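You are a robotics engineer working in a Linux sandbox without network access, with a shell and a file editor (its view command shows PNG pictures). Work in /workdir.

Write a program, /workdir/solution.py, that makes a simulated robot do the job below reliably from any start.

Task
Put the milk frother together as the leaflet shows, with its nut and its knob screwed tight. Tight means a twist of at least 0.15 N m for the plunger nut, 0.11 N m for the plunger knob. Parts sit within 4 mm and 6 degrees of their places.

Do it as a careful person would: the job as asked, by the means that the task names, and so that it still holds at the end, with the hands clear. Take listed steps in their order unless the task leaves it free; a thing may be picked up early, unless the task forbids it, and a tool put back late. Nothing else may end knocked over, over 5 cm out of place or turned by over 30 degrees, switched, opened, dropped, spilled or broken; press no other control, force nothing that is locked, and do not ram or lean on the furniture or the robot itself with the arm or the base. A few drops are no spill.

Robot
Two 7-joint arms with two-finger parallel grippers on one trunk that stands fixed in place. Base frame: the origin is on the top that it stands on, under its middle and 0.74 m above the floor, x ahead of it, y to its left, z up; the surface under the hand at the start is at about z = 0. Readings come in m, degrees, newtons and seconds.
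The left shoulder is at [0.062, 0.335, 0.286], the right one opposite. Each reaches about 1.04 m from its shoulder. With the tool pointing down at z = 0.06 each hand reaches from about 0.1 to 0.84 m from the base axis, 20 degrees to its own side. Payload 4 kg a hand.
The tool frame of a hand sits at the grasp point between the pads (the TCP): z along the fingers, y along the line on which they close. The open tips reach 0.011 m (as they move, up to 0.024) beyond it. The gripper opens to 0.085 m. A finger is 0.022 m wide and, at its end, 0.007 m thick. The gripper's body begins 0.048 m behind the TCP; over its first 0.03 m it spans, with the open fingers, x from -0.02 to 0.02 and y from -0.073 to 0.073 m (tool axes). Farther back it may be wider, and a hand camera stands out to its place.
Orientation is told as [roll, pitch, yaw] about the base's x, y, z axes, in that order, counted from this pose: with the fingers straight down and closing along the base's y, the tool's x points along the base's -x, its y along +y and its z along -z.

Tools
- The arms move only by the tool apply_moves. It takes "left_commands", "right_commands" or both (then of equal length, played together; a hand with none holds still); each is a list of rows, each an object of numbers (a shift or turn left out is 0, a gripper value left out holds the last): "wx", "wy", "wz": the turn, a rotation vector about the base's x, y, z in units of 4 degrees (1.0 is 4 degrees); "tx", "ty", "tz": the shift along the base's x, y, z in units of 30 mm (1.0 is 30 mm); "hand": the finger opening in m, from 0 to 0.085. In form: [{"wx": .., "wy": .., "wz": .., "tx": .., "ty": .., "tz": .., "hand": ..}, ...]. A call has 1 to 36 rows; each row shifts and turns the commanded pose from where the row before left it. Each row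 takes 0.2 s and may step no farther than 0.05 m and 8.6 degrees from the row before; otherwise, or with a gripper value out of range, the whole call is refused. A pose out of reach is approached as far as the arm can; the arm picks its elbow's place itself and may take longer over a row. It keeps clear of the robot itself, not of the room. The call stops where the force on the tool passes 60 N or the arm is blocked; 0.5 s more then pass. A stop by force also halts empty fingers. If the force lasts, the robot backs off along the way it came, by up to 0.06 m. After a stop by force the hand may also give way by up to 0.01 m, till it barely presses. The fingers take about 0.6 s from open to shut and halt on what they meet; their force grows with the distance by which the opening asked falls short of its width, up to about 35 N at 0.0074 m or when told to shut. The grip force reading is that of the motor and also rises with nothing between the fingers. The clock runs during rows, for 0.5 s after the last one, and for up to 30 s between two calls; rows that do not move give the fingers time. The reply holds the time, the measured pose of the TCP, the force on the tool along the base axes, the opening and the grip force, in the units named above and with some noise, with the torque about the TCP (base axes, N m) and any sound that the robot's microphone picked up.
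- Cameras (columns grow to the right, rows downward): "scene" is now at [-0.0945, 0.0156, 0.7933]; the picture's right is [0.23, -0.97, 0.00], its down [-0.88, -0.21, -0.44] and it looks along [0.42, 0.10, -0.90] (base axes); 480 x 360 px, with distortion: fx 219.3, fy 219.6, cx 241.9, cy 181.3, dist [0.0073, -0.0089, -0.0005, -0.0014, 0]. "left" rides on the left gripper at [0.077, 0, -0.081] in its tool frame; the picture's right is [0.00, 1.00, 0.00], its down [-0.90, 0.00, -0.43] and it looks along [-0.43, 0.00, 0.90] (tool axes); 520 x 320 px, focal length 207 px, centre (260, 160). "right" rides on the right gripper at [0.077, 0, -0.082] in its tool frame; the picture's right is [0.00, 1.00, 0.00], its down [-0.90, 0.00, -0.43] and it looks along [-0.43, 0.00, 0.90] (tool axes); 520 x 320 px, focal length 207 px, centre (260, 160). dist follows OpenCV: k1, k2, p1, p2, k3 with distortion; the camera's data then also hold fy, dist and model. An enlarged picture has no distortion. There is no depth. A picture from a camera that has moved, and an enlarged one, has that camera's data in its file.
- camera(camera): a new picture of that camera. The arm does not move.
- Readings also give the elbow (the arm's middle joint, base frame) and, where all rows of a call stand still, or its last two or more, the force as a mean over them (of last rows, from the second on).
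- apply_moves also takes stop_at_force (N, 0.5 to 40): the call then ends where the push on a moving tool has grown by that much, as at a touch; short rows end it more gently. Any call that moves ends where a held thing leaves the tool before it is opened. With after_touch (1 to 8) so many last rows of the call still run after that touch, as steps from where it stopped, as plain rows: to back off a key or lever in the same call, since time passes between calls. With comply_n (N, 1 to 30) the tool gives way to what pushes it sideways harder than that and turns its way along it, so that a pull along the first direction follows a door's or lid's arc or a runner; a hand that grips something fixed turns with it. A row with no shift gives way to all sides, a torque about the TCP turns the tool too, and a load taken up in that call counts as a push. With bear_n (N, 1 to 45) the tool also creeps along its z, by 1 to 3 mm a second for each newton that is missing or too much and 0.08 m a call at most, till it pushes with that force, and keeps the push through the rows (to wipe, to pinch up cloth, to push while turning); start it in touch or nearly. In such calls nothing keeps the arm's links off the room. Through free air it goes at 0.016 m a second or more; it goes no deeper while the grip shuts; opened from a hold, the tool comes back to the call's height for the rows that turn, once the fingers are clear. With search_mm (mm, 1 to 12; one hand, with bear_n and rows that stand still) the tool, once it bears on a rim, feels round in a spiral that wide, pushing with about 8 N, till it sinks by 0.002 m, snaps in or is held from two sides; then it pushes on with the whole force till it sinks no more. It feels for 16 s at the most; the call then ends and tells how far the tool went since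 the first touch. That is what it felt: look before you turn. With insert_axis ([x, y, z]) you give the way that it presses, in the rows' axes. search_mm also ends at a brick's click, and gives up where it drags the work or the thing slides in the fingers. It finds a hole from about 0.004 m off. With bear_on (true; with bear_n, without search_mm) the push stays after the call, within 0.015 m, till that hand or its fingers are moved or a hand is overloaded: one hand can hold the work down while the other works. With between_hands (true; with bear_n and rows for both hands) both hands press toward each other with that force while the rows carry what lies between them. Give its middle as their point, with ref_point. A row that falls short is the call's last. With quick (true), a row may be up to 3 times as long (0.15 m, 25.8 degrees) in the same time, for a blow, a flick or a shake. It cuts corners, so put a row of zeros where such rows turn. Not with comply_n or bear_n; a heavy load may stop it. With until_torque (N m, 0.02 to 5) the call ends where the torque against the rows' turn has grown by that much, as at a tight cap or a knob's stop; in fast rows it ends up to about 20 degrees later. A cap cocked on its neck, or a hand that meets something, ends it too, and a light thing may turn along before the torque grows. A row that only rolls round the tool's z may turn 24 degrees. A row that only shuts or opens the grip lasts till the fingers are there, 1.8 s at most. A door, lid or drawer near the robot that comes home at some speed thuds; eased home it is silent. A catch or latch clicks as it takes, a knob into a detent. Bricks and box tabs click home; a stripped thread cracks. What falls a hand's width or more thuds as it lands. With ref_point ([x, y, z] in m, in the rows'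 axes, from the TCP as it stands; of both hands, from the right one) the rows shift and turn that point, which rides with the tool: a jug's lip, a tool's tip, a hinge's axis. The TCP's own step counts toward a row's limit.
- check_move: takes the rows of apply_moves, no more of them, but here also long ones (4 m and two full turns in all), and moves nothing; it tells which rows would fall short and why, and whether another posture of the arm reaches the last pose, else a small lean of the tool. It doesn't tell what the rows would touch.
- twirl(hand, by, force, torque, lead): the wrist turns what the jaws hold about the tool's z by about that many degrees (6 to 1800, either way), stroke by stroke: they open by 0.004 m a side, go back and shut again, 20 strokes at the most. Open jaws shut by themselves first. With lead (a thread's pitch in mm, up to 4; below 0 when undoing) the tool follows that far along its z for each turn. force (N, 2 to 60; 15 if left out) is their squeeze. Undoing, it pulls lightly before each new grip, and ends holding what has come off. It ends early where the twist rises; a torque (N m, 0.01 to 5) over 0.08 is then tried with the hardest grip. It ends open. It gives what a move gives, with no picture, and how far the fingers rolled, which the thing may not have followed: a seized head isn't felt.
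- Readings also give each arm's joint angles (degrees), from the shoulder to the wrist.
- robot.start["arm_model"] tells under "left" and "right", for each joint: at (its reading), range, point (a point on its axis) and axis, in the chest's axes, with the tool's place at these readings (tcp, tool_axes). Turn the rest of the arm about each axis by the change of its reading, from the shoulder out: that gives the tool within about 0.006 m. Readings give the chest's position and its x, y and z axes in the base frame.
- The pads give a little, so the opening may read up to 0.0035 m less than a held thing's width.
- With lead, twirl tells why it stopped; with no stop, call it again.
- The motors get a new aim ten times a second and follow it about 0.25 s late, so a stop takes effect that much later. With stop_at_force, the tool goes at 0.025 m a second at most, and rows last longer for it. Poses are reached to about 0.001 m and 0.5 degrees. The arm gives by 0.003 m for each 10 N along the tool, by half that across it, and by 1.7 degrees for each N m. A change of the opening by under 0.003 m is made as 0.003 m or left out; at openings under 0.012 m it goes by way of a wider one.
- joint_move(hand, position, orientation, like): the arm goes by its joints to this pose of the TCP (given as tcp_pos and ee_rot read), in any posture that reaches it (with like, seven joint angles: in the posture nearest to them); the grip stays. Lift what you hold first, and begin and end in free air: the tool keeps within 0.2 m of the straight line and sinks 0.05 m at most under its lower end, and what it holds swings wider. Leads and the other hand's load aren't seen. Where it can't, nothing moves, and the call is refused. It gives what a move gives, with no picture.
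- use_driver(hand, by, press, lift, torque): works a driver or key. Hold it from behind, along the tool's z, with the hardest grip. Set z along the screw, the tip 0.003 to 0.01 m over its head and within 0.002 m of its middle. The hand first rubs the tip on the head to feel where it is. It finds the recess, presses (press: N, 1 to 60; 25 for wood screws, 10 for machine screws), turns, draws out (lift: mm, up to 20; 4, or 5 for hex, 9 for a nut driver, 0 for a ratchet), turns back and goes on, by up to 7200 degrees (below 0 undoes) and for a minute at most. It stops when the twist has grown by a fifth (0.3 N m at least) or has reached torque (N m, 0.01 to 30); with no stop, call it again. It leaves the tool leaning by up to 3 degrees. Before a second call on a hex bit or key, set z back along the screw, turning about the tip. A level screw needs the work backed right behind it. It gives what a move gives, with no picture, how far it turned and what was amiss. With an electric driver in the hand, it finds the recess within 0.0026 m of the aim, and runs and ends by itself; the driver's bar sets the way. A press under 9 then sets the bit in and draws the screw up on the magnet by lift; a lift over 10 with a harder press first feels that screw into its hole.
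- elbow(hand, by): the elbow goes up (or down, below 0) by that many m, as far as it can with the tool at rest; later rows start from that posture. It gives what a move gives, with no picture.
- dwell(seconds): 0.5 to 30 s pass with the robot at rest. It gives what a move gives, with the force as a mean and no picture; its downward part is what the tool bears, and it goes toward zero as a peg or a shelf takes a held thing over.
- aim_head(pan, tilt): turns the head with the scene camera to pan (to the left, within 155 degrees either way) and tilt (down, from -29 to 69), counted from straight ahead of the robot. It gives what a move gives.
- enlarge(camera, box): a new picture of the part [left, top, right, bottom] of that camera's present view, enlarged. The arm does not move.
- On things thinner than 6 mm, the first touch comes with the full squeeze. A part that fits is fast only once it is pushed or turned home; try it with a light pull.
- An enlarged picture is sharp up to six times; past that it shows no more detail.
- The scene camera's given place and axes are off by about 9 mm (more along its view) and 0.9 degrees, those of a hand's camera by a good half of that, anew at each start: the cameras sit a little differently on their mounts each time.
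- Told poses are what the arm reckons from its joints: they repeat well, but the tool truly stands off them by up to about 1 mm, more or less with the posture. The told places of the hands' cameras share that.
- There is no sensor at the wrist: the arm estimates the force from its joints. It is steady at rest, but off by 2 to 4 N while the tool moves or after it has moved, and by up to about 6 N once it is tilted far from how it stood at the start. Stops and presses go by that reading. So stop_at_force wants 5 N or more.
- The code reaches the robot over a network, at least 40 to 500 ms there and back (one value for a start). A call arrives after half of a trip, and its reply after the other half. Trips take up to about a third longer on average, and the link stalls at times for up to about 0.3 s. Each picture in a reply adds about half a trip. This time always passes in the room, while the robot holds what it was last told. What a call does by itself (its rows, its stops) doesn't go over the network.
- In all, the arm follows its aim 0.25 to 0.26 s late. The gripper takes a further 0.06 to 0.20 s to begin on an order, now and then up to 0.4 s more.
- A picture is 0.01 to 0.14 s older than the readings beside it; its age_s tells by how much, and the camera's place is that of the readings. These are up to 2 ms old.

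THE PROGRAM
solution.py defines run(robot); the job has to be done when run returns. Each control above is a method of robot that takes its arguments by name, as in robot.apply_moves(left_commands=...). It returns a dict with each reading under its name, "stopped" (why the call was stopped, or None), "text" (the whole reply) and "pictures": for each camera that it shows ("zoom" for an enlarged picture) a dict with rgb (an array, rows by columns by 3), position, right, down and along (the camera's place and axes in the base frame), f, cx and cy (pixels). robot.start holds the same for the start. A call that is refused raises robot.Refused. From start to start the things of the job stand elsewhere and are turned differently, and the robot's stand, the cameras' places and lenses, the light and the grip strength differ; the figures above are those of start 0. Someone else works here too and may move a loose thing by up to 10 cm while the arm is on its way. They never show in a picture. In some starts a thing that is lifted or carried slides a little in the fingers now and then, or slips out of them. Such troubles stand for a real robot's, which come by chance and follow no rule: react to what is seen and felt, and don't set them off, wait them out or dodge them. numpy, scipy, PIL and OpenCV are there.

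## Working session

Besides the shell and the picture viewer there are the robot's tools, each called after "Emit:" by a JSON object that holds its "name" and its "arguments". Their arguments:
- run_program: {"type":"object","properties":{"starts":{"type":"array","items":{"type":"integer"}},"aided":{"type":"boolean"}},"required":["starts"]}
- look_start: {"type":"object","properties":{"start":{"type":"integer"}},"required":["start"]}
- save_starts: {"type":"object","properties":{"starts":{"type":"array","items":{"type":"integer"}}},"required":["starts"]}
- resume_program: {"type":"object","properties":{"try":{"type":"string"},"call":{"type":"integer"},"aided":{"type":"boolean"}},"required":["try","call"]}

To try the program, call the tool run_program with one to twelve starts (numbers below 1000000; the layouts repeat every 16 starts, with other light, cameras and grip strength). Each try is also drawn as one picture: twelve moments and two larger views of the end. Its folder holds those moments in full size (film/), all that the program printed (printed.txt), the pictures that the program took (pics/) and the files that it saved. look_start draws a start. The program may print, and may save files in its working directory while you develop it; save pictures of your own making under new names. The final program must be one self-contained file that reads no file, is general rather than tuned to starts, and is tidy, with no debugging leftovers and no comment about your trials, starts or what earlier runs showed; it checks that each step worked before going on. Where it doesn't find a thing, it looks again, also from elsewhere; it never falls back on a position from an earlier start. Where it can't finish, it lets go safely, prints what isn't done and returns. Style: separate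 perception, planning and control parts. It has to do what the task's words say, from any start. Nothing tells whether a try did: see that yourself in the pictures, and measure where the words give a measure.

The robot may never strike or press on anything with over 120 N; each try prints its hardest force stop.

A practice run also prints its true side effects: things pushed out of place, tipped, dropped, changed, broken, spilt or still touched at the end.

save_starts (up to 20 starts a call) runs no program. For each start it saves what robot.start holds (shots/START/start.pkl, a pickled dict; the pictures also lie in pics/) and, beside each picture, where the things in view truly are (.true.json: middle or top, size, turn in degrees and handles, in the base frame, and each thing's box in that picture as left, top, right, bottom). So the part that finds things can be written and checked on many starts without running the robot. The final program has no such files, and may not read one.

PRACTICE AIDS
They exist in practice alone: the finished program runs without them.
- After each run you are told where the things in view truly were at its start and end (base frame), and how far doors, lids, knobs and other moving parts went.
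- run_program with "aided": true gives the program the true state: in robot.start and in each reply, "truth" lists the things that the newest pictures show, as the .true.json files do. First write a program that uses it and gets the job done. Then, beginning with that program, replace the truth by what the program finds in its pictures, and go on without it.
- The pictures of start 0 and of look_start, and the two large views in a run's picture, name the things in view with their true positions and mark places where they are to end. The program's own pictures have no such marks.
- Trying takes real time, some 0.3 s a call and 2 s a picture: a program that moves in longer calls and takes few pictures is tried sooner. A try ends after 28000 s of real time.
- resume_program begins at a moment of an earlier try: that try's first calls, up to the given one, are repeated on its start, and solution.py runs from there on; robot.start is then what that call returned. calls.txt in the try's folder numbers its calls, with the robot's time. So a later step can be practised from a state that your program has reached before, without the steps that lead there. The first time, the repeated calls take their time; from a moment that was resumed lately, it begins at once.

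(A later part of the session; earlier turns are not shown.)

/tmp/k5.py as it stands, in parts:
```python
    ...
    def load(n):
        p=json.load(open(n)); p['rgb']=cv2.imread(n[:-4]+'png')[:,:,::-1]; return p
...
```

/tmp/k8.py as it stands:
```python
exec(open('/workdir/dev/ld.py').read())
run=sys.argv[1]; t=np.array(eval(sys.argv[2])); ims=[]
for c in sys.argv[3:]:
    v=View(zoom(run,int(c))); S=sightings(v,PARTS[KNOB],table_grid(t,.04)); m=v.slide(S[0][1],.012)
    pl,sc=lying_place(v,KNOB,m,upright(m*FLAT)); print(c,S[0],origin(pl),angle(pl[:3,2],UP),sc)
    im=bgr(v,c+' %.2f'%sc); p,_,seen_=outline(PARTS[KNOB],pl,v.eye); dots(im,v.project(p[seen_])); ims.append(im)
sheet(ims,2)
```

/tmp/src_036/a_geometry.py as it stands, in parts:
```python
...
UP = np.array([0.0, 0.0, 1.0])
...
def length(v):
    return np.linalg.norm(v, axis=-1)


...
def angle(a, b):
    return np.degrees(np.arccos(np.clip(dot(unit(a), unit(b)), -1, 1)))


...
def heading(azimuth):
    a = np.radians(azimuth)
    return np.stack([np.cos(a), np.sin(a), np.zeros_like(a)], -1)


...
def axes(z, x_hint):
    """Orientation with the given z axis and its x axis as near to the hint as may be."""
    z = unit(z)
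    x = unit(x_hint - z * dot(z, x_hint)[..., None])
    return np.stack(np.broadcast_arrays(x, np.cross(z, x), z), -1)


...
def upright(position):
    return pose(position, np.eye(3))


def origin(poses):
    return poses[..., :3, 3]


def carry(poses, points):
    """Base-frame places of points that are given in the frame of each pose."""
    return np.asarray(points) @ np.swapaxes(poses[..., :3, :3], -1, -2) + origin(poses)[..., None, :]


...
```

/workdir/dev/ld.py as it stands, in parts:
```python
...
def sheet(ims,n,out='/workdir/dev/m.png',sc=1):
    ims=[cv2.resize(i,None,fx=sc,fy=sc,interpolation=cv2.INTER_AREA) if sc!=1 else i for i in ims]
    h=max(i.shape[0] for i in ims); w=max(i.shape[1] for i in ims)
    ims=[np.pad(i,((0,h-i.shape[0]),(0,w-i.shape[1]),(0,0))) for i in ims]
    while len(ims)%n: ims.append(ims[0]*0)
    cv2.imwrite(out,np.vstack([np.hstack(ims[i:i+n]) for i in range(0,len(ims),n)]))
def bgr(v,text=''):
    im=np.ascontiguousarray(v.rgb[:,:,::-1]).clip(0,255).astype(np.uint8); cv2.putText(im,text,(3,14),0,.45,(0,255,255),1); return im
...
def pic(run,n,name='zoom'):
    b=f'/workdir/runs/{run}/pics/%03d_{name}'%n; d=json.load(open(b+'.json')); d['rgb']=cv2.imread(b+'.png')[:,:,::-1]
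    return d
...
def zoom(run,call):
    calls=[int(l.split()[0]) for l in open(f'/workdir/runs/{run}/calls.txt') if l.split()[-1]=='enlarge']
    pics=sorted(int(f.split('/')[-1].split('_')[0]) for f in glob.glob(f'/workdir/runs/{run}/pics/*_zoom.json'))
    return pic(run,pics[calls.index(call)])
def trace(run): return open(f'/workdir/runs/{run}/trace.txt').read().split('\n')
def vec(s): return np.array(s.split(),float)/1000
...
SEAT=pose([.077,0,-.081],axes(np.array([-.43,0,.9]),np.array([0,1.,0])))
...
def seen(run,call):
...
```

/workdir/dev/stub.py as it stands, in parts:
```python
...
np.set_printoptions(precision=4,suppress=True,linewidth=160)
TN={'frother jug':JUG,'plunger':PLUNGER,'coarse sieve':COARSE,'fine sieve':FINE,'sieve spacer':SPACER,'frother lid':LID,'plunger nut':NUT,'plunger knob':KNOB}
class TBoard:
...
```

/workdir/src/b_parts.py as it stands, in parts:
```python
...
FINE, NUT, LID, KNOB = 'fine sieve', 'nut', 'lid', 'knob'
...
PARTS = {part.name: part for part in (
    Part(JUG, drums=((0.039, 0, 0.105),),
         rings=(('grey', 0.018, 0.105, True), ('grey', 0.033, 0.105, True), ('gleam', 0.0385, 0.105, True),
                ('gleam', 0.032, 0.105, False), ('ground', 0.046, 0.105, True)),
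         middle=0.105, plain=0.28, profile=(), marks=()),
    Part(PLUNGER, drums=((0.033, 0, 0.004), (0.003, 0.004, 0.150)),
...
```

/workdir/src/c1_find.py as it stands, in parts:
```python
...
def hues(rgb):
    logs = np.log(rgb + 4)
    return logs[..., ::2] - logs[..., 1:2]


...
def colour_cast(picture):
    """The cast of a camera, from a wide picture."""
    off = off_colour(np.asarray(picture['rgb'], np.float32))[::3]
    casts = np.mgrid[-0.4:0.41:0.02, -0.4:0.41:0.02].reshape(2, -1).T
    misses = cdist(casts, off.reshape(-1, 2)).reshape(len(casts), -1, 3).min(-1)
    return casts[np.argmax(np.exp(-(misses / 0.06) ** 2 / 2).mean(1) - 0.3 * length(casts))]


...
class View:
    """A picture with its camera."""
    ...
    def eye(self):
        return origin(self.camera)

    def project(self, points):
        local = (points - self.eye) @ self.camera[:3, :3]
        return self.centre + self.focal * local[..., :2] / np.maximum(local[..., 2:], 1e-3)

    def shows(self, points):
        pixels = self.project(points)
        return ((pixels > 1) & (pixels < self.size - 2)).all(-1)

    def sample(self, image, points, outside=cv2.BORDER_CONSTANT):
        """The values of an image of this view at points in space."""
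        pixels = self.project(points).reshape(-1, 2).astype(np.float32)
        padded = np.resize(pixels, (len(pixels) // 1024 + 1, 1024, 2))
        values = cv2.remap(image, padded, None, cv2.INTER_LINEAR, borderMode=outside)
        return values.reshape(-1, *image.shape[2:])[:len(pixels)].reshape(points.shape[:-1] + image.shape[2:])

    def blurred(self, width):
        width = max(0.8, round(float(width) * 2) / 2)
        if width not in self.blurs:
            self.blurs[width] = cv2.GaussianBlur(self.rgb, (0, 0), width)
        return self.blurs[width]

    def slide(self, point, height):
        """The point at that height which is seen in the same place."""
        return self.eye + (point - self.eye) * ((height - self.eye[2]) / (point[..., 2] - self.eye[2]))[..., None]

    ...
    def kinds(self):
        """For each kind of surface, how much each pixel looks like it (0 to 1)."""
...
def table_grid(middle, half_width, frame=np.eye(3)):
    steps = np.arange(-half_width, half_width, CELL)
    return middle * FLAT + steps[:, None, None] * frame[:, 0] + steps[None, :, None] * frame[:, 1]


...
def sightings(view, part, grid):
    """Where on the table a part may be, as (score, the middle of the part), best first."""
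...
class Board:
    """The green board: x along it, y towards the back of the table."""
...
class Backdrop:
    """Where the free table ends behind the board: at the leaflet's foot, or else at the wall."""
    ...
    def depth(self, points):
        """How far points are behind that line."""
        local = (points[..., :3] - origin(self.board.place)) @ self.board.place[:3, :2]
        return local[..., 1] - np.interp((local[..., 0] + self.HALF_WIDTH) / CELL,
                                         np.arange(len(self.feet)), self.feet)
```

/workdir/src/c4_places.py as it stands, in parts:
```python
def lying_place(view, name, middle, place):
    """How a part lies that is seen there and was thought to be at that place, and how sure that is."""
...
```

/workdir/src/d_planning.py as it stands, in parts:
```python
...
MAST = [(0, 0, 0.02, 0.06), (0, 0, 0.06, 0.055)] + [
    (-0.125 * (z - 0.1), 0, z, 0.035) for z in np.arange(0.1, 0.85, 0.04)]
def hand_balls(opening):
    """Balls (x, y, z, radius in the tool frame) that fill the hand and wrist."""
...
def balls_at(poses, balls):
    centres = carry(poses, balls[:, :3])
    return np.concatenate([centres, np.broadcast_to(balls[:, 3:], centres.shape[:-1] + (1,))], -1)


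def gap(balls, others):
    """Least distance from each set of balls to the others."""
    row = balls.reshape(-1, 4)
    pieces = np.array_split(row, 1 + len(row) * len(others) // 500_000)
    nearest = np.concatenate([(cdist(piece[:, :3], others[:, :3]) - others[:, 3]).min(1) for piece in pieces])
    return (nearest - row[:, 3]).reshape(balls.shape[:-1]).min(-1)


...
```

View /workdir/dev/m.png

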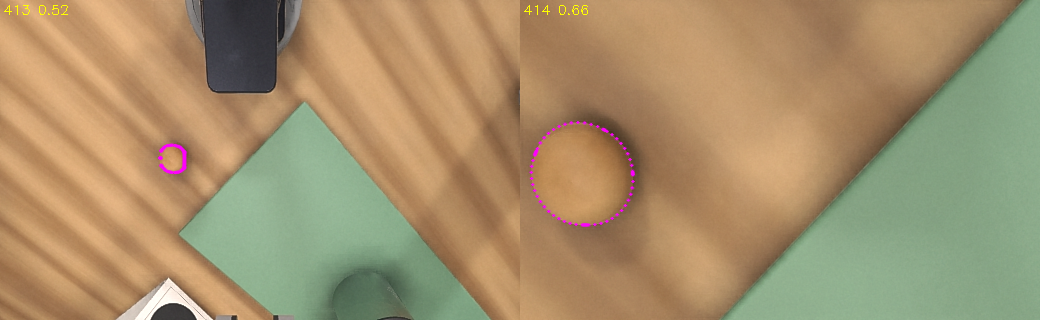

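```bash
cd /workdir; sed -n 190,254p src/e_control.py; cat > /tmp/k9.py <<'E'
exec(open('/workdir/dev/ld.py').read())
run=sys.argv[1]; t=np.array(eval(sys.argv[2]))
for c in sys.argv[3:]:
    v=View(zoom(run,int(c))); tool=v.told@np.linalg.inv(SEAT)
    line=np.c_[t+np.linspace(0,.8,50)[:,None]*(v.eye-t),np.zeros(50)]
    print(c,v.eye.round(3),'tcp',origin(tool).round(3),'mast %.3f'%gap(line,np.array(MAST)),'hand %.3f'%gap(line,balls_at(tool,hand_balls(.085))))
E
python3 /tmp/k9.py 041_start324 "[0.135,-0.086,0.017]" 405 413 416 418 442 447 450 469 481 518
```

```text
            if lacking < 1 or depth > 0.02:
                break
            step = min(lacking / STIFFNESS, 0.005)
            self.sink(step)
            depth += step
        try:
            if lacking > 3:
                raise Trouble(f'the {self.side} hand found nothing firm to press on')
            yield
        finally:
            self.play([{'tz': depth / 0.06}] * 2)

    def withdraw(self):
        """Let go, draw back along the fingers and rise."""
        if origin(self.pose)[2] < TRAVEL_HEIGHT - 0.01:
            self.release()
            self.go(backed(self.pose, 0.06), raised(backed(self.pose, READY)))


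class Rig:
    """Both arms and the head camera, in the scene."""

    def __init__(self, robot):
        self.link = Link(robot)
        self.arms = {side: Arm(self.link, side) for side in SIDES}
        self.head = Camera(self.link, 'scene', lambda: np.eye(4))
        self.scene = Scene()
        self.planner = Planner(self.scene, self.arms)

    def balls(self):
        return np.concatenate([MAST] + [np.r_[arm.chain.column, arm.balls()] for arm in self.arms.values()])

    def start(self, plan, task):
        """Go to the first station of a plan."""
        if plan is None:
            raise Trouble(f'no way was found to {task}')
        arm = self.arms[plan.side]
        corner = arm.joints if plan.via is None else plan.via
        for joints in (*arm.chain.legs(arm.joints, corner), corner, *arm.chain.legs(corner, plan.joints)):
            if np.abs(joints - arm.joints).max() > 1:
                arm.swing(joints, arm.chain.forward(joints)[0])
        arm.swing(plan.joints, plan.stations[0])
        return arm

    def make_room(self, plan):
        """Get the other arm out of a plan's way; tell whether that can be done."""
        other = self.planner.other(plan.side)
        if gap(other.balls(), plan.swept) > 0.07:
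            return True
        rest = self.planner.rest(other.side, plan.swept)
        if rest is not None:
            self.start(rest, 'make room')
        return rest is not None

    def begin(self, plan, task):
        return self.start(plan if plan is not None and self.make_room(plan) else None, task)

    def retire(self):
        """Take both arms to their resting places."""
        for side in SIDES:
            rest = self.planner.rest(side, self.planner.other(side).balls())
            if rest is not None:
                self.start(rest, 'rest')


405 [-0.092  0.014  0.795] tcp [-0.073  0.017  0.685] mast -0.010 hand 0.032
413 [0.077 0.013 0.411] tcp [0.154 0.013 0.33 ] mast 0.083 hand 0.053
416 [ 0.113 -0.026  0.411] tcp [ 0.19  -0.027  0.33 ] mast 0.098 hand 0.066
418 [0.07  0.017 0.412] tcp [0.147 0.018 0.33 ] mast 0.077 hand 0.051
442 [ 0.288 -0.121  0.411] tcp [ 0.25  -0.187  0.33 ] mast 0.100 hand 0.053
447 [ 0.306 -0.119  0.411] tcp [ 0.267 -0.185  0.33 ] mast 0.100 hand 0.050
450 [ 0.126 -0.003  0.411] tcp [ 0.165 -0.069  0.33 ] mast 0.098 hand 0.057
469 [ 0.187 -0.038  0.411] tcp [ 0.11  -0.038  0.33 ] mast 0.100 hand 0.061
481 [ 0.181 -0.122  0.411] tcp [ 0.219 -0.055  0.33 ] mast 0.100 hand 0.067
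518 [ 0.116 -0.013  0.411] tcp [ 0.183 -0.051  0.33 ] mast 0.098 hand 0.060
```

```bash
cd /workdir; python3 /tmp/k8.py 041_start328 "[0.219,-0.128,0.013]" 401 407 446 454 469; sed -n 398,412p runs/041_start328/calls.txt | tr '\n' ';'
```

```text
401 (0.6018914580345154, array([ 0.221, -0.128,  0.017])) [ 0.2302 -0.134   0.0263] 97.62489575139033 0.30428389465134364
407 (0.3255549967288971, array([ 0.219, -0.126,  0.017])) [ 0.2173 -0.1268  0.    ] 0.00011459665254114654 0.2792834246520327
446 (0.5298938155174255, array([ 0.221, -0.124,  0.017])) [ 0.214  -0.114   0.0232] 83.61717479247947 0.30039213528785425
454 (0.40137219429016113, array([ 0.221, -0.128,  0.017])) [ 0.2184 -0.1283  0.    ] 0.00011459665254114654 0.41924090392115004
469 (0.36701396107673645, array([ 0.219, -0.128,  0.017])) [ 0.2108 -0.1226  0.012 ] 77.65694859407634 0.2995524579285087
398 734.5 s enlarge;399 737.6 s joint_move;400 737.8 s enlarge;401 738.4 s enlarge;402 743.4 s joint_move;403 745.8 s joint_move;404 746.8 s apply_moves;405 747.0 s enlarge;406 749.1 s apply_moves;407 749.3 s enlarge;408 755.7 s apply_moves;409 755.9 s enlarge;410 756.5 s enlarge;411 757.1 s enlarge;412 759.1 s apply_moves;
```

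View /workdir/dev/m.png

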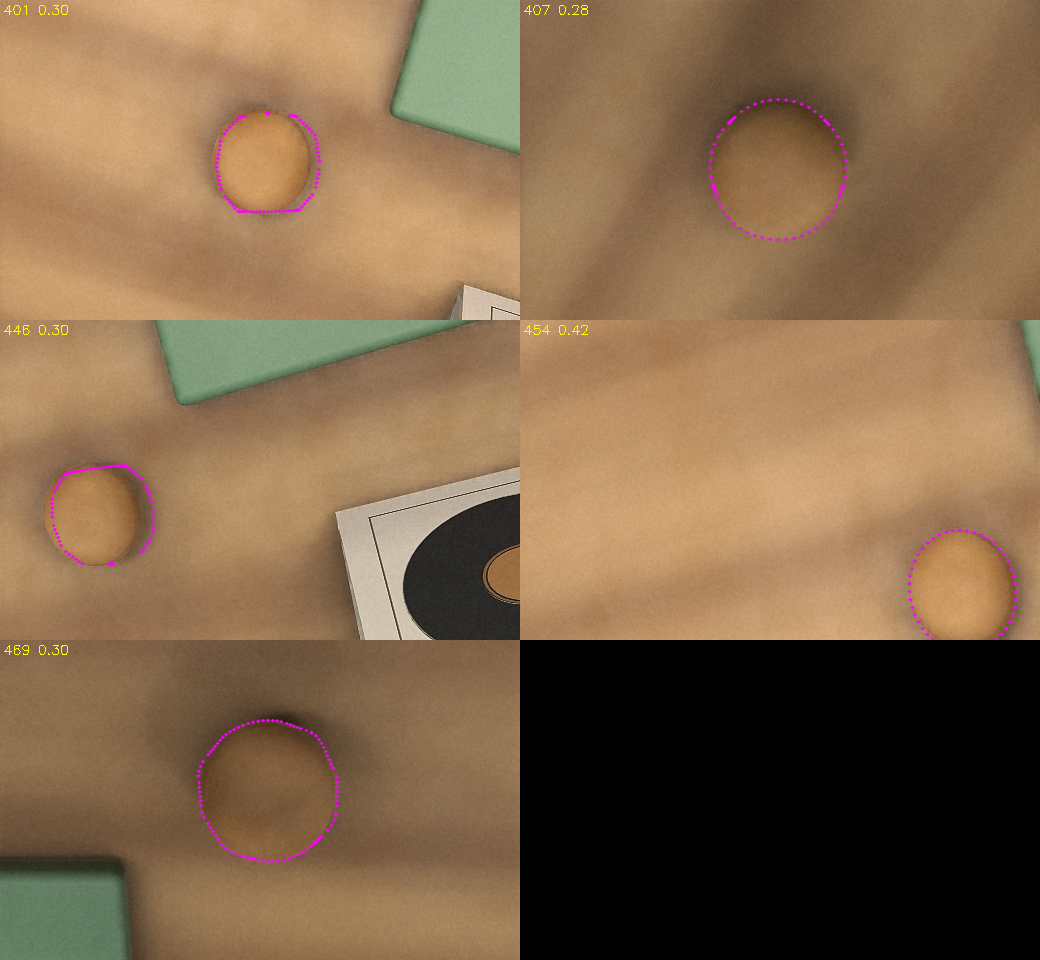

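```bash
cd /workdir; cat > /tmp/k10.py <<'E'
exec(open('/workdir/dev/ld.py').read())
ims=[]
for run,c in (('041_start328',401),('041_start328',407),('041_start328',469),('040_start310',429),('041_start324',414)):
    v=View(zoom(run,c)); b=cv2.GaussianBlur(v.rgb,(0,0),2); L=np.log(b+4); ims.append(bgr(v,str(c)))
    for ch in (L[...,0]-L[...,2],L[...,0]-L[...,1],L[...,0]+L[...,2]-2*L[...,1]):
        m=np.median(ch); ims.append(cv2.cvtColor(np.uint8(np.clip(128+(ch-m)*500,0,255)),cv2.COLOR_GRAY2BGR))
sheet(ims,4,sc=.7)
E
python3 /tmp/k10.py
```

```text
(no output)
```

View /workdir/dev/m.png

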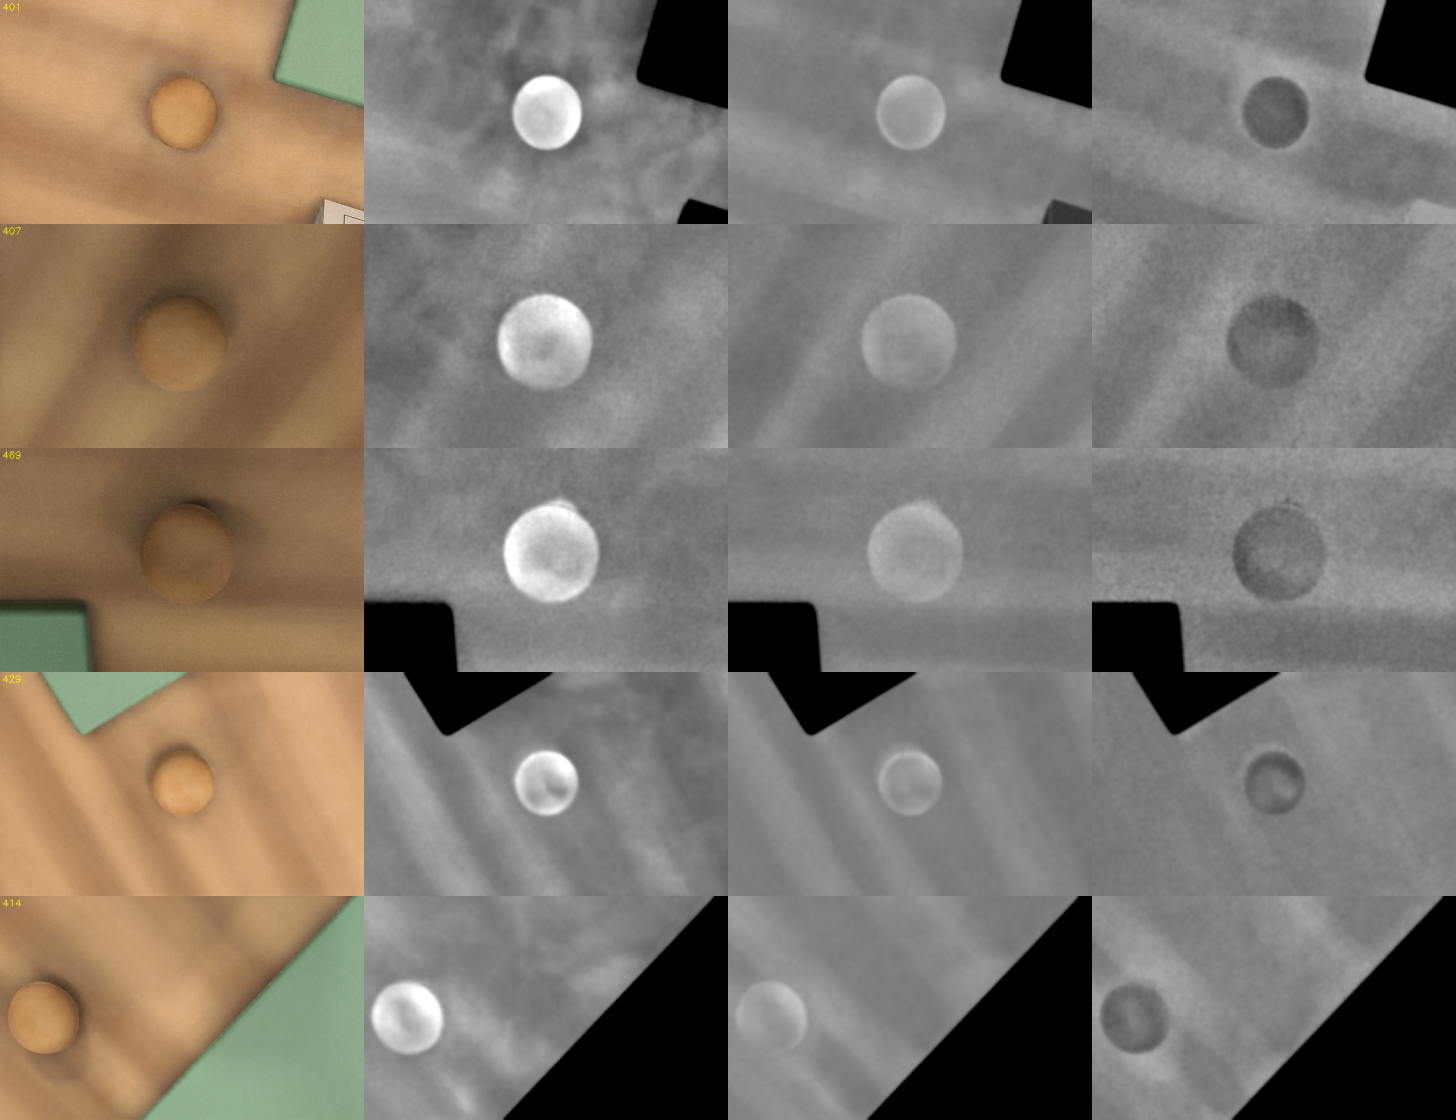

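```bash
cd /workdir; cat > /tmp/k11.py <<'E'
exec(open('/workdir/dev/ld.py').read())
import os
# inspection pictures of the knob (true and false) from traces
D=[]
for f in sorted(glob.glob('/workdir/runs/03[3-9]*/trace.txt')+glob.glob('/workdir/runs/040*/trace.txt')):
    run=f.split('/')[3]; done=set()
    if not glob.glob(f'/workdir/runs/{run}/pics/*_zoom.json'): continue
    for l in open(f):
        m=re.search(r'^ *(\d+) .*lying knob \[(.*?)\] tilt (\S+) score (\S+) truth centre (\[.*?\])',l)
        if m and m.group(1) not in done:
            c=int(m.group(1)); done.add(m.group(1)); t=np.array(eval(m.group(5)))
            try: v=seen(run,c)
            except Exception as e:
                try: v=View(zoom(run,c))
                except Exception: continue
            D.append(dict(run=run,c=c,v=v,t=t,p=vec(m.group(2)),tilt=float(m.group(3)),s=float(m.group(4))))
for run,t,cs in (('041_start324',[.137,-.082,.013],(408,414,419,424,429,435,443,448,453,459,465,470,475,482,486,493,496)),('041_start328',[.219,-.128,.013],(401,407,446,454,469))):
    for c in cs:
        v=View(zoom(run,c)); D.append(dict(run=run,c=c,v=v,t=np.array(t),p=None,tilt=0,s=0))
for d in D:
    v=d['v']; d['true']=bool(v.shows(d['t']) and length(v.project(d['t'])-v.size/2)<215)
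    v.rgb=np.uint8(v.rgb.clip(0,255).round())
pickle.dump([{**d,'v':d['v'].__dict__} for d in D],open('/tmp/knobs.pkl','wb'))
print(len(D),sum(d['true'] for d in D),sum(d['true'] and d['t'][2]<.02 for d in D))
E
python3 /tmp/k11.py; cat > /tmp/k12.py <<'E'
exec(open('/workdir/dev/ld.py').read())
from copy import copy
D=pickle.load(open('/tmp/knobs.pkl','rb'))
for d in D:
    v=View.__new__(View); v.__dict__=d['v']; v.rgb=np.float32(v.rgb); d['v']=v
def variant(v,w,k):
    u=copy(v); u.blurs={}
    y=-hues(v.rgb)[...,1]
    if k: u.rgb=np.float32(np.dstack([w*v.rgb+(1-w)*100,100+k*(y-0.35)]))
    return u
w,k=float(sys.argv[1]),float(sys.argv[2]); R=[]
for d in D:
    v=d['v']; u=variant(v,w,k)
    mid=d['t'] if d['true'] else v.slide(v.eye+v.camera[:3,:3]@np.r_[(v.size/2-v.centre)/v.focal,1],.012)
    S=[v.slide(s,mid[2]) for _,s in sightings(v,PARTS[KNOB],table_grid(mid,.04))]
    if d['true']: S=[s for s in S if length(s-mid)<.015][:1] or [mid]
    res=[lying_place(u,KNOB,g,upright(mid-.012*UP)) for g in (S if d['true'] else S[:2]+[mid])]
    pl,s=max(res,key=lambda r:r[1]); m=carry(pl,[.013*UP])[0]
    R.append((d['true'],d['t'][2]<.02,s,angle(pl[:3,2],UP),length((m-d['t'])[:2]),m[2]-d['t'][2],d))
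for name,sel in (('wood',[r for r in R if r[0] and r[1]]),('board',[r for r in R if r[0] and not r[1]])):
    print(w,k,name,len(sel),'scores',np.percentile([r[2] for r in sel],[0,10,50]).round(2),'odd',[(r[6]['run'][:3]+'_'+r[6]['run'][9:],r[6]['c'],round(r[2],2),round(r[3]),round(r[6]['tilt']),round(r[4]*1e3),round(r[5]*1e3)) for r in sel if r[3]>3 or abs(r[5])>.004 or r[6]['tilt']>3])
F=sorted([(round(r[2],2),r[6]['run'][9:],r[6]['c']) for r in R if not r[0]],reverse=True); print('false',len(F),F[:6])
E
(python3 /tmp/k12.py 1 0 > /tmp/o1.txt 2>&1 &); python3 /tmp/k12.py 1 400; sleep 3; cat /tmp/o1.txt
```

```text
100 70 37
1.0 400.0 wood 37 scores [0.41 0.47 0.6 ] odd [('033_32', 454, np.float64(0.68), 7, 0, 2, 1), ('033_48', 396, np.float64(0.58), 5, 3, 1, 0), ('033_61', 376, np.float64(0.67), 136, 136, 1, 0), ('033_61', 382, np.float64(0.72), 135, 135, 1, 0), ('033_70', 483, np.float64(0.53), 3, 0, 2, 0), ('033_93', 379, np.float64(0.66), 136, 136, 2, 0), ('034_113', 430, np.float64(0.78), 3, 52, 2, 0), ('034_120', 442, np.float64(0.52), 7, 6, 1, 1), ('036_128', 437, np.float64(0.6), 6, 0, 1, 1), ('036_134', 420, np.float64(0.5), 4, 0, 1, 0), ('036_134', 443, np.float64(0.55), 4, 0, 1, 0), ('036_140', 413, np.float64(0.64), 73, 104, 16, 12), ('036_141', 415, np.float64(0.68), 136, 136, 1, 0), ('036_141', 421, np.float64(0.72), 135, 135, 1, 0), ('040_310', 485, np.float64(0.54), 5, 0, 1, 0), ('040_316', 420, np.float64(0.61), 5, 0, 1, 0), ('040_317', 375, np.float64(0.68), 136, 136, 0, 0), ('040_317', 381, np.float64(0.73), 135, 135, 1, 0), ('040_320', 405, np.float64(0.63), 7, 0, 2, 0), ('041_324', 408, np.float64(0.44), 138, 0, 18, 11), ('041_324', 414, np.float64(0.66), 0, 0, 4, 10), ('041_328', 401, np.float64(0.41), 4, 0, 2, 0)]
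1.0 400.0 board 33 scores [0.63 0.68 0.73] odd [('033_61', 403, np.float64(0.71), 50, 49, 1, 0), ('033_61', 409, np.float64(0.75), 54, 49, 1, 1), ('033_93', 398, np.float64(0.65), 102, 102, 2, 0), ('033_93', 404, np.float64(0.67), 103, 100, 2, 0), ('036_135', 446, np.float64(0.63), 3, 0, 1, 0)]
false 30 [(np.float64(0.55), '113', 444), (np.float64(0.44), '324', 448), (np.float64(0.38), '324', 493), (np.float64(0.37), '310', 455), (np.float64(0.36), '324', 496), (np.float64(0.34), '324', 429)]
1.0 0.0 wood 37 scores [0.16 0.36 0.52] odd [('033_61', 376, np.float64(0.63), 136, 136, 1, 0), ('033_61', 382, np.float64(0.64), 135, 135, 1, 0), ('033_93', 379, np.float64(0.61), 136, 136, 2, 0), ('034_113', 430, np.float64(0.48), 163, 52, 5, 0), ('034_120', 442, np.float64(0.41), 6, 6, 1, 1), ('036_140', 413, np.float64(0.38), 70, 104, 2, 3), ('036_141', 415, np.float64(0.62), 136, 136, 1, 0), ('036_141', 421, np.float64(0.63), 135, 135, 1, 0), ('040_317', 375, np.float64(0.61), 136, 136, 0, 0), ('040_317', 381, np.float64(0.67), 135, 135, 0, 0), ('041_324', 408, np.float64(0.16), 75, 0, 3, 2), ('041_324', 414, np.float64(0.66), 0, 0, 4, 10), ('041_328', 401, np.float64(0.36), 4, 0, 1, 0), ('041_328', 446, np.float64(0.29), 0, 0, 4, 10)]
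1.0 0.0 board 33 scores [0.58 0.62 0.66] odd [('033_61', 403, np.float64(0.66), 49, 49, 1, 0), ('033_61', 409, np.float64(0.66), 49, 49, 1, 1), ('033_93', 398, np.float64(0.58), 102, 102, 2, 1), ('033_93', 404, np.float64(0.62), 101, 100, 1, 0)]
false 30 [(np.float64(0.42), '113', 444), (np.float64(0.33), '324', 493), (np.float64(0.33), '310', 455), (np.float64(0.31), '324', 496), (np.float64(0.31), '324', 448), (np.float64(0.3), '324', 429)]
```

```bash
cd /workdir; cat > /tmp/k13.py <<'E'
exec(open('/workdir/dev/ld.py').read())
import os
TK={}
for f in glob.glob('/workdir/shots/*/pics/*.true.json')+glob.glob('/workdir/shots/*/*.true.json'):
    k=int(f.split('/')[3])%16
    if k in TK: continue
    j=json.load(open(f)); j=j['things'] if isinstance(j,dict) else j
    for t in j:
        if t['name']=='plunger knob': TK[k]=np.array(t['centre'])
old_round=roundness
def new_round(view, centres, radius):
    sight = np.swapaxes(axes(centres - view.eye, view.camera[:3, 0]), -1, -2)
    outward = heading(np.arange(0, 360, 18)) @ sight
    yellow = np.ascontiguousarray(-hues(view.blurred(BL))[..., 1])
    inside, outside = (view.sample(yellow, centres[..., None, :] + (radius + step) * outward, cv2.BORDER_REPLICATE) for step in (-A, B))
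    return np.clip((inside - outside) / C, LO, 1).mean(-1)
BL,A,B,C,LO=map(float,sys.argv[1:6])
R=[]
for d in sorted(glob.glob('/workdir/runs/04[01]*')+glob.glob('/workdir/runs/037*')):
    run=d.split('/')[-1]; L=int(run.split('start')[1])%16
    if L not in TK: continue
    t=TK[L]; z=sorted(glob.glob(d+'/pics/*_zoom.json'))
    def load(n):
        p=json.load(open(n)); p['rgb']=cv2.imread(n[:-4]+'png')[:,:,::-1]; return p
    cast=colour_cast(load(d+'/pics/000_scene.json'))
    try: v=View(load(z[0]),cast=cast); b=Board(v); bd=Backdrop(v,b)
    except Trouble: continue
    out=[]
    V=[View(load(n),cast=cast) for n in z[1:4]]
    for roundness in ((old_round,new_round) if len(sys.argv)>6 else (new_round,)):
        tr=fa=0; fm=None
        for v,pt in zip(V,carry(b.place,[(a,0,0) for a in (0,-.27,.27)])):
            for s,m in sightings(v,PARTS[KNOB],table_grid(pt,.315)):
                if length((m-t)[:2])<.035: tr=max(tr,s)
                elif bd.depth(m)<=0.02 and b.outside(m)<.25 and s>fa: fa,fm=s,m
        out.append((tr,fa))
    R.append((run,t[2]<.02,out,fm))
for wood in (True,False):
    X=np.array([r[2] for r in R if r[1]==wood])
    for i in range(X.shape[1]): print(sys.argv[1:6],'wood' if wood else 'board',i,'true',np.sort(X[:,i,0]).round(2)[:8],'false',np.sort(X[:,i,1]).round(2)[::-1][:6])
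print([(r[0],round(r[2][-1][1],2),(r[3][:2]*1000).round()) for r in sorted(R,key=lambda r:-r[2][-1][1])[:4]])
E
(python3 /tmp/k13.py 0.8 0.003 0.003 0.1 -1 both > /tmp/o1.txt 2>&1 &); python3 /tmp/k13.py 1.5 0.003 0.004 0.1 -1; sleep 25; cat /tmp/o1.txt
```

```text
['1.5', '0.003', '0.004', '0.1', '-1'] wood 0 true [0.64 0.65 0.69 0.72 0.74 0.74 0.74 0.75] false [0.67 0.64 0.64 0.63 0.63 0.61]
['1.5', '0.003', '0.004', '0.1', '-1'] board 0 true [0.99 0.99 0.99 0.99 0.99 0.99 0.99 0.99] false [0.65 0.62 0.62 0.62 0.6  0.55]
[('041_start326', 0.67, array([147., 334.])), ('037_start302', 0.65, array([259., 535.])), ('041_start333', 0.64, array([142., 361.])), ('037_start310', 0.64, array([145., 340.]))]
```

```bash
sleep 15; cat /tmp/o1.txt; cd /workdir; cat > /tmp/k14.py <<'E'
exec(open('/workdir/dev/ld.py').read())
ims=[]
for run in ('041_start326','041_start324','041_start328','040_start310','040_start321','040_start308'):
    v=View(zoom(run,6),cast=colour_cast(pic(run,0,'scene'))); y=-hues(v.blurred(1.5))[...,1]; m=np.median(y)
    ims.append(cv2.cvtColor(np.uint8(np.clip(128+(y-m)*700,0,255)),cv2.COLOR_GRAY2BGR))
sheet(ims,3,sc=.65)
E
python3 /tmp/k14.py
```

```text
['0.8', '0.003', '0.003', '0.1', '-1'] wood 0 true [0.36 0.37 0.38 0.38 0.41 0.41 0.44 0.46] false [0.38 0.36 0.33 0.33 0.32 0.32]
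['0.8', '0.003', '0.003', '0.1', '-1'] wood 1 true [0.62 0.68 0.69 0.7  0.71 0.73 0.74 0.75] false [0.66 0.63 0.62 0.59 0.58 0.58]
['0.8', '0.003', '0.003', '0.1', '-1'] board 0 true [0.63 0.64 0.65 0.67 0.67 0.67 0.69 0.7 ] false [0.35 0.32 0.32 0.32 0.31 0.3 ]
['0.8', '0.003', '0.003', '0.1', '-1'] board 1 true [0.99 0.99 0.99 0.99 0.99 0.99 0.99 0.99] false [0.63 0.62 0.6  0.6  0.56 0.53]
[('041_start326', 0.66, array([147., 332.])), ('037_start302', 0.63, array([259., 535.])), ('037_start310', 0.63, array([145., 340.])), ('041_start331', 0.62, array([401., 369.]))]
```

View /workdir/dev/m.png

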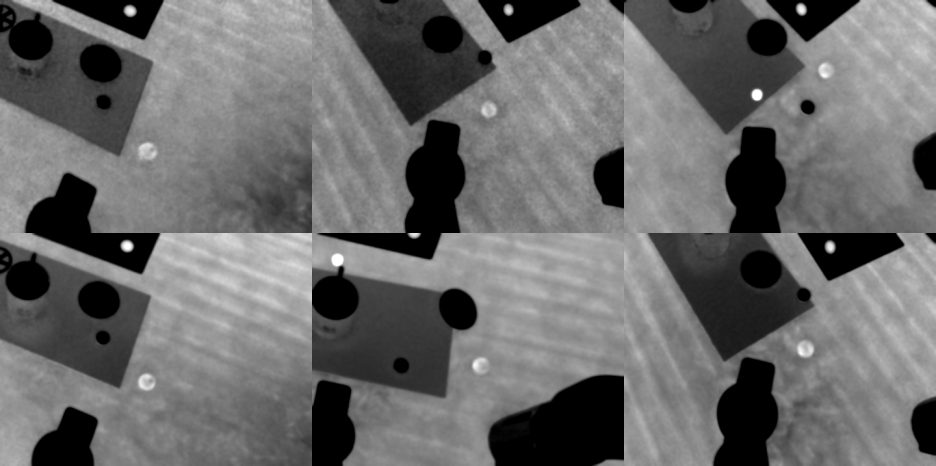

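```bash
cd /workdir; sed -i 's|    return np.clip((inside - outside) / C, LO, 1).mean(-1)|    return np.clip(np.percentile(inside - outside, LO, axis=-1) / C, 0, 1)|' /tmp/k13.py; (python3 /tmp/k13.py 1.5 0.003 0.004 0.1 15 > /tmp/o1.txt 2>&1 &); python3 /tmp/k13.py 1.5 0.004 0.005 0.1 25; sleep 5; cat /tmp/o1.txt
```

```text
['1.5', '0.004', '0.005', '0.1', '25'] wood 0 true [0.46 0.54 0.56 0.6  0.62 0.63 0.67 0.67] false [0.51 0.5  0.44 0.44 0.43 0.37]
['1.5', '0.004', '0.005', '0.1', '25'] board 0 true [0.99 0.99 0.99 0.99 0.99 0.99 1.   1.  ] false [0.65 0.55 0.4  0.33 0.33 0.29]
[('040_start315', 0.65, array([393., 409.])), ('041_start331', 0.55, array([395., 411.])), ('041_start326', 0.51, array([147., 336.])), ('041_start333', 0.5, array([144., 363.]))]
['1.5', '0.003', '0.004', '0.1', '15'] wood 0 true [0.24 0.4  0.4  0.41 0.42 0.42 0.43 0.46] false [0.26 0.26 0.2  0.19 0.19 0.19]
['1.5', '0.003', '0.004', '0.1', '15'] board 0 true [0.99 0.99 0.99 0.99 0.99 0.99 0.99 0.99] false [0.23 0.23 0.2  0.19 0.18 0.18]
[('040_start317', 0.26, array([391., 333.])), ('041_start332', 0.26, array([-49.,  63.])), ('037_start302', 0.23, array([259., 537.])), ('040_start314', 0.23, array([-77., 101.]))]
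```

```bash
cd /workdir; cat > /tmp/k15.py <<'E'
src=open('/tmp/k13.py').read()
a=src.index('def new_round'); b=src.index('R=[]')
exec(src[:a])
MODE=sys.argv[1]; BL,A,B,C,LO=map(float,sys.argv[2:7]); sys.argv=sys.argv[:6]
def new_round(view, centres, radius):
    sight = np.swapaxes(axes(centres - view.eye, view.camera[:3, 0]), -1, -2)
    outward = heading(np.arange(0, 360, 18)) @ sight
    h=hues(view.blurred(BL)); yellow = np.ascontiguousarray(-h[..., 1] + (0.5*h[...,0] if 'r' in MODE else 0))
    inside, outside = (view.sample(yellow, centres[..., None, :] + (radius + step) * outward, cv2.BORDER_REPLICATE) for step in (-A, B))
    if 'd' in MODE: return np.clip((np.percentile(inside,LO,axis=-1) - np.percentile(outside, 100-LO, axis=-1)) / C, 0, 1)
    if 'm' in MODE: return np.clip((inside.mean(-1) - np.percentile(outside, 100-LO, axis=-1)) / C, 0, 1)
    return np.clip(np.percentile(inside - outside, LO, axis=-1) / C, 0, 1)
exec(src[b:])
E
(python3 /tmp/k15.py m 1.5 0.004 0.005 0.1 15 > /tmp/o1.txt 2>&1;  python3 /tmp/k15.py r 1.5 0.0035 0.004 0.1 15 >> /tmp/o1.txt 2>&1 ) & python3 /tmp/k15.py mr 1.5 0.004 0.005 0.1 10;  python3 /tmp/k15.py dr 1.5 0.004 0.005 0.1 25; wait; cat /tmp/o1.txt
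```

```text
['mr', '1.5', '0.004', '0.005', '0.1'] wood 0 true [0.31 0.32 0.37 0.71 0.76 0.84 0.85 0.9 ] false [0.4  0.33 0.23 0.23 0.23 0.22]
['mr', '1.5', '0.004', '0.005', '0.1'] board 0 true [0.99 0.99 0.99 0.99 0.99 0.99 0.99 0.99] false [0.46 0.45 0.42 0.39 0.32 0.25]
[('037_start309', 0.46, array([136., -93.])), ('040_start313', 0.45, array([305., -19.])), ('041_start329', 0.42, array([294., -52.])), ('040_start320', 0.4, array([511., 232.]))]
['dr', '1.5', '0.004', '0.005', '0.1'] wood 0 true [0.28 0.32 0.38 0.47 0.48 0.51 0.54 0.65] false [0.44 0.41 0.39 0.37 0.35 0.28]
['dr', '1.5', '0.004', '0.005', '0.1'] board 0 true [0.99 0.99 0.99 0.99 0.99 0.99 1.   1.  ] false [0.39 0.31 0.28 0.26 0.25 0.24]
[('041_start326', 0.44, array([149., 332.])), ('040_start317', 0.41, array([389., 329.])), ('041_start333', 0.39, array([384., 343.])), ('041_start331', 0.39, array([143., 359.]))]
['m', '1.5', '0.004', '0.005', '0.1'] wood 0 true [0.37 0.38 0.41 0.66 0.71 0.78 0.78 0.78] false [0.61 0.56 0.54 0.51 0.46 0.44]
['m', '1.5', '0.004', '0.005', '0.1'] board 0 true [0.99 0.99 0.99 0.99 0.99 0.99 0.99 1.  ] false [0.6  0.55 0.55 0.5  0.49 0.42]
[('040_start320', 0.61, array([515., 222.])), ('041_start329', 0.6, array([304., -38.])), ('040_start310', 0.56, array([217., 440.])), ('040_start313', 0.55, array([291., -33.]))]
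['r', '1.5', '0.0035', '0.004', '0.1'] wood 0 true [0.32 0.34 0.35 0.45 0.48 0.49 0.49 0.53] false [0.44 0.32 0.32 0.27 0.27 0.27]
['r', '1.5', '0.0035', '0.004', '0.1'] board 0 true [0.99 0.99 0.99 0.99 0.99 0.99 0.99 1.  ] false [0.43 0.43 0.3  0.29 0.29 0.28]
[('041_start332', 0.44, array([-57.,  51.])), ('041_start331', 0.43, array([376., 389.])), ('040_start315', 0.43, array([375., 387.])), ('040_start321', 0.32, array([232., 476.]))]
```

```bash
cd /workdir; echo "print('low',[(r[0],round(r[2][-1][0],2)) for r in sorted(R,key=lambda r:r[2][-1][0])[:5]])" >> /tmp/k13.py; (python3 /tmp/k15.py mr 1.5 0.004 0.005 0.1 5 > /tmp/o1.txt 2>&1 ) & python3 /tmp/k15.py mr 1.5 0.004 0.006 0.1 0; wait; cat /tmp/o1.txt
```

```text
['mr', '1.5', '0.004', '0.006', '0.1'] wood 0 true [0.23 0.26 0.27 0.62 0.73 0.73 0.75 0.78] false [0.23 0.18 0.17 0.16 0.16 0.16]
['mr', '1.5', '0.004', '0.006', '0.1'] board 0 true [0.99 0.99 0.99 0.99 0.99 0.99 0.99 0.99] false [0.46 0.42 0.41 0.21 0.17 0.17]
[('037_start309', 0.46, array([132., -91.])), ('041_start329', 0.42, array([298., -50.])), ('040_start313', 0.41, array([299., -29.])), ('040_start321', 0.23, array([215., 278.]))]
low [('040_start317', 0.23), ('041_start333', 0.26), ('037_start301', 0.27), ('040_start316', 0.62), ('041_start332', 0.73)]
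['mr', '1.5', '0.004', '0.005', '0.1'] wood 0 true [0.29 0.29 0.31 0.67 0.73 0.78 0.8  0.88] false [0.22 0.21 0.19 0.19 0.19 0.18]
['mr', '1.5', '0.004', '0.005', '0.1'] board 0 true [0.99 0.99 0.99 0.99 0.99 0.99 0.99 0.99] false [0.41 0.31 0.23 0.19 0.17 0.17]
[('037_start309', 0.41, array([138., -91.])), ('040_start313', 0.31, array([546., 270.])), ('041_start329', 0.23, array([298., -50.])), ('037_start304', 0.22, array([599., 366.]))]
low [('040_start317', 0.29), ('041_start333', 0.29), ('037_start301', 0.31), ('040_start316', 0.67), ('037_start304', 0.73)]
```

```bash
cd /workdir; cat > /tmp/k14.py <<'E'
exec(open('/workdir/dev/ld.py').read())
ims=[]; t=np.array([.433,.071,.014])
for run,c in (('041_start333',4),('040_start317',4),('040_start317',375),('040_start317',381)):
    v=View(zoom(run,c),cast=colour_cast(pic(run,0,'scene'))*(c<9)); h=hues(v.blurred(1.5)); y=-h[...,1]+.5*h[...,0]; m=np.median(y[v.kinds['wood']>.5])
    x0,y0=np.int32(v.project(t)); r=int(v.focal/length(v.eye-t)*.05)
    for im in (bgr(v),cv2.cvtColor(np.uint8(np.clip(128+(y-m)*500,0,255)),cv2.COLOR_GRAY2BGR),cv2.cvtColor(np.uint8(v.kinds['wood']*255),cv2.COLOR_GRAY2BGR)):
        ims.append(cv2.resize(im[max(0,y0-r):y0+r,max(0,x0-r):x0+r],(240,240)))
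sheet(ims,6)
E
python3 /tmp/k14.py
```

```text
(no output)
```

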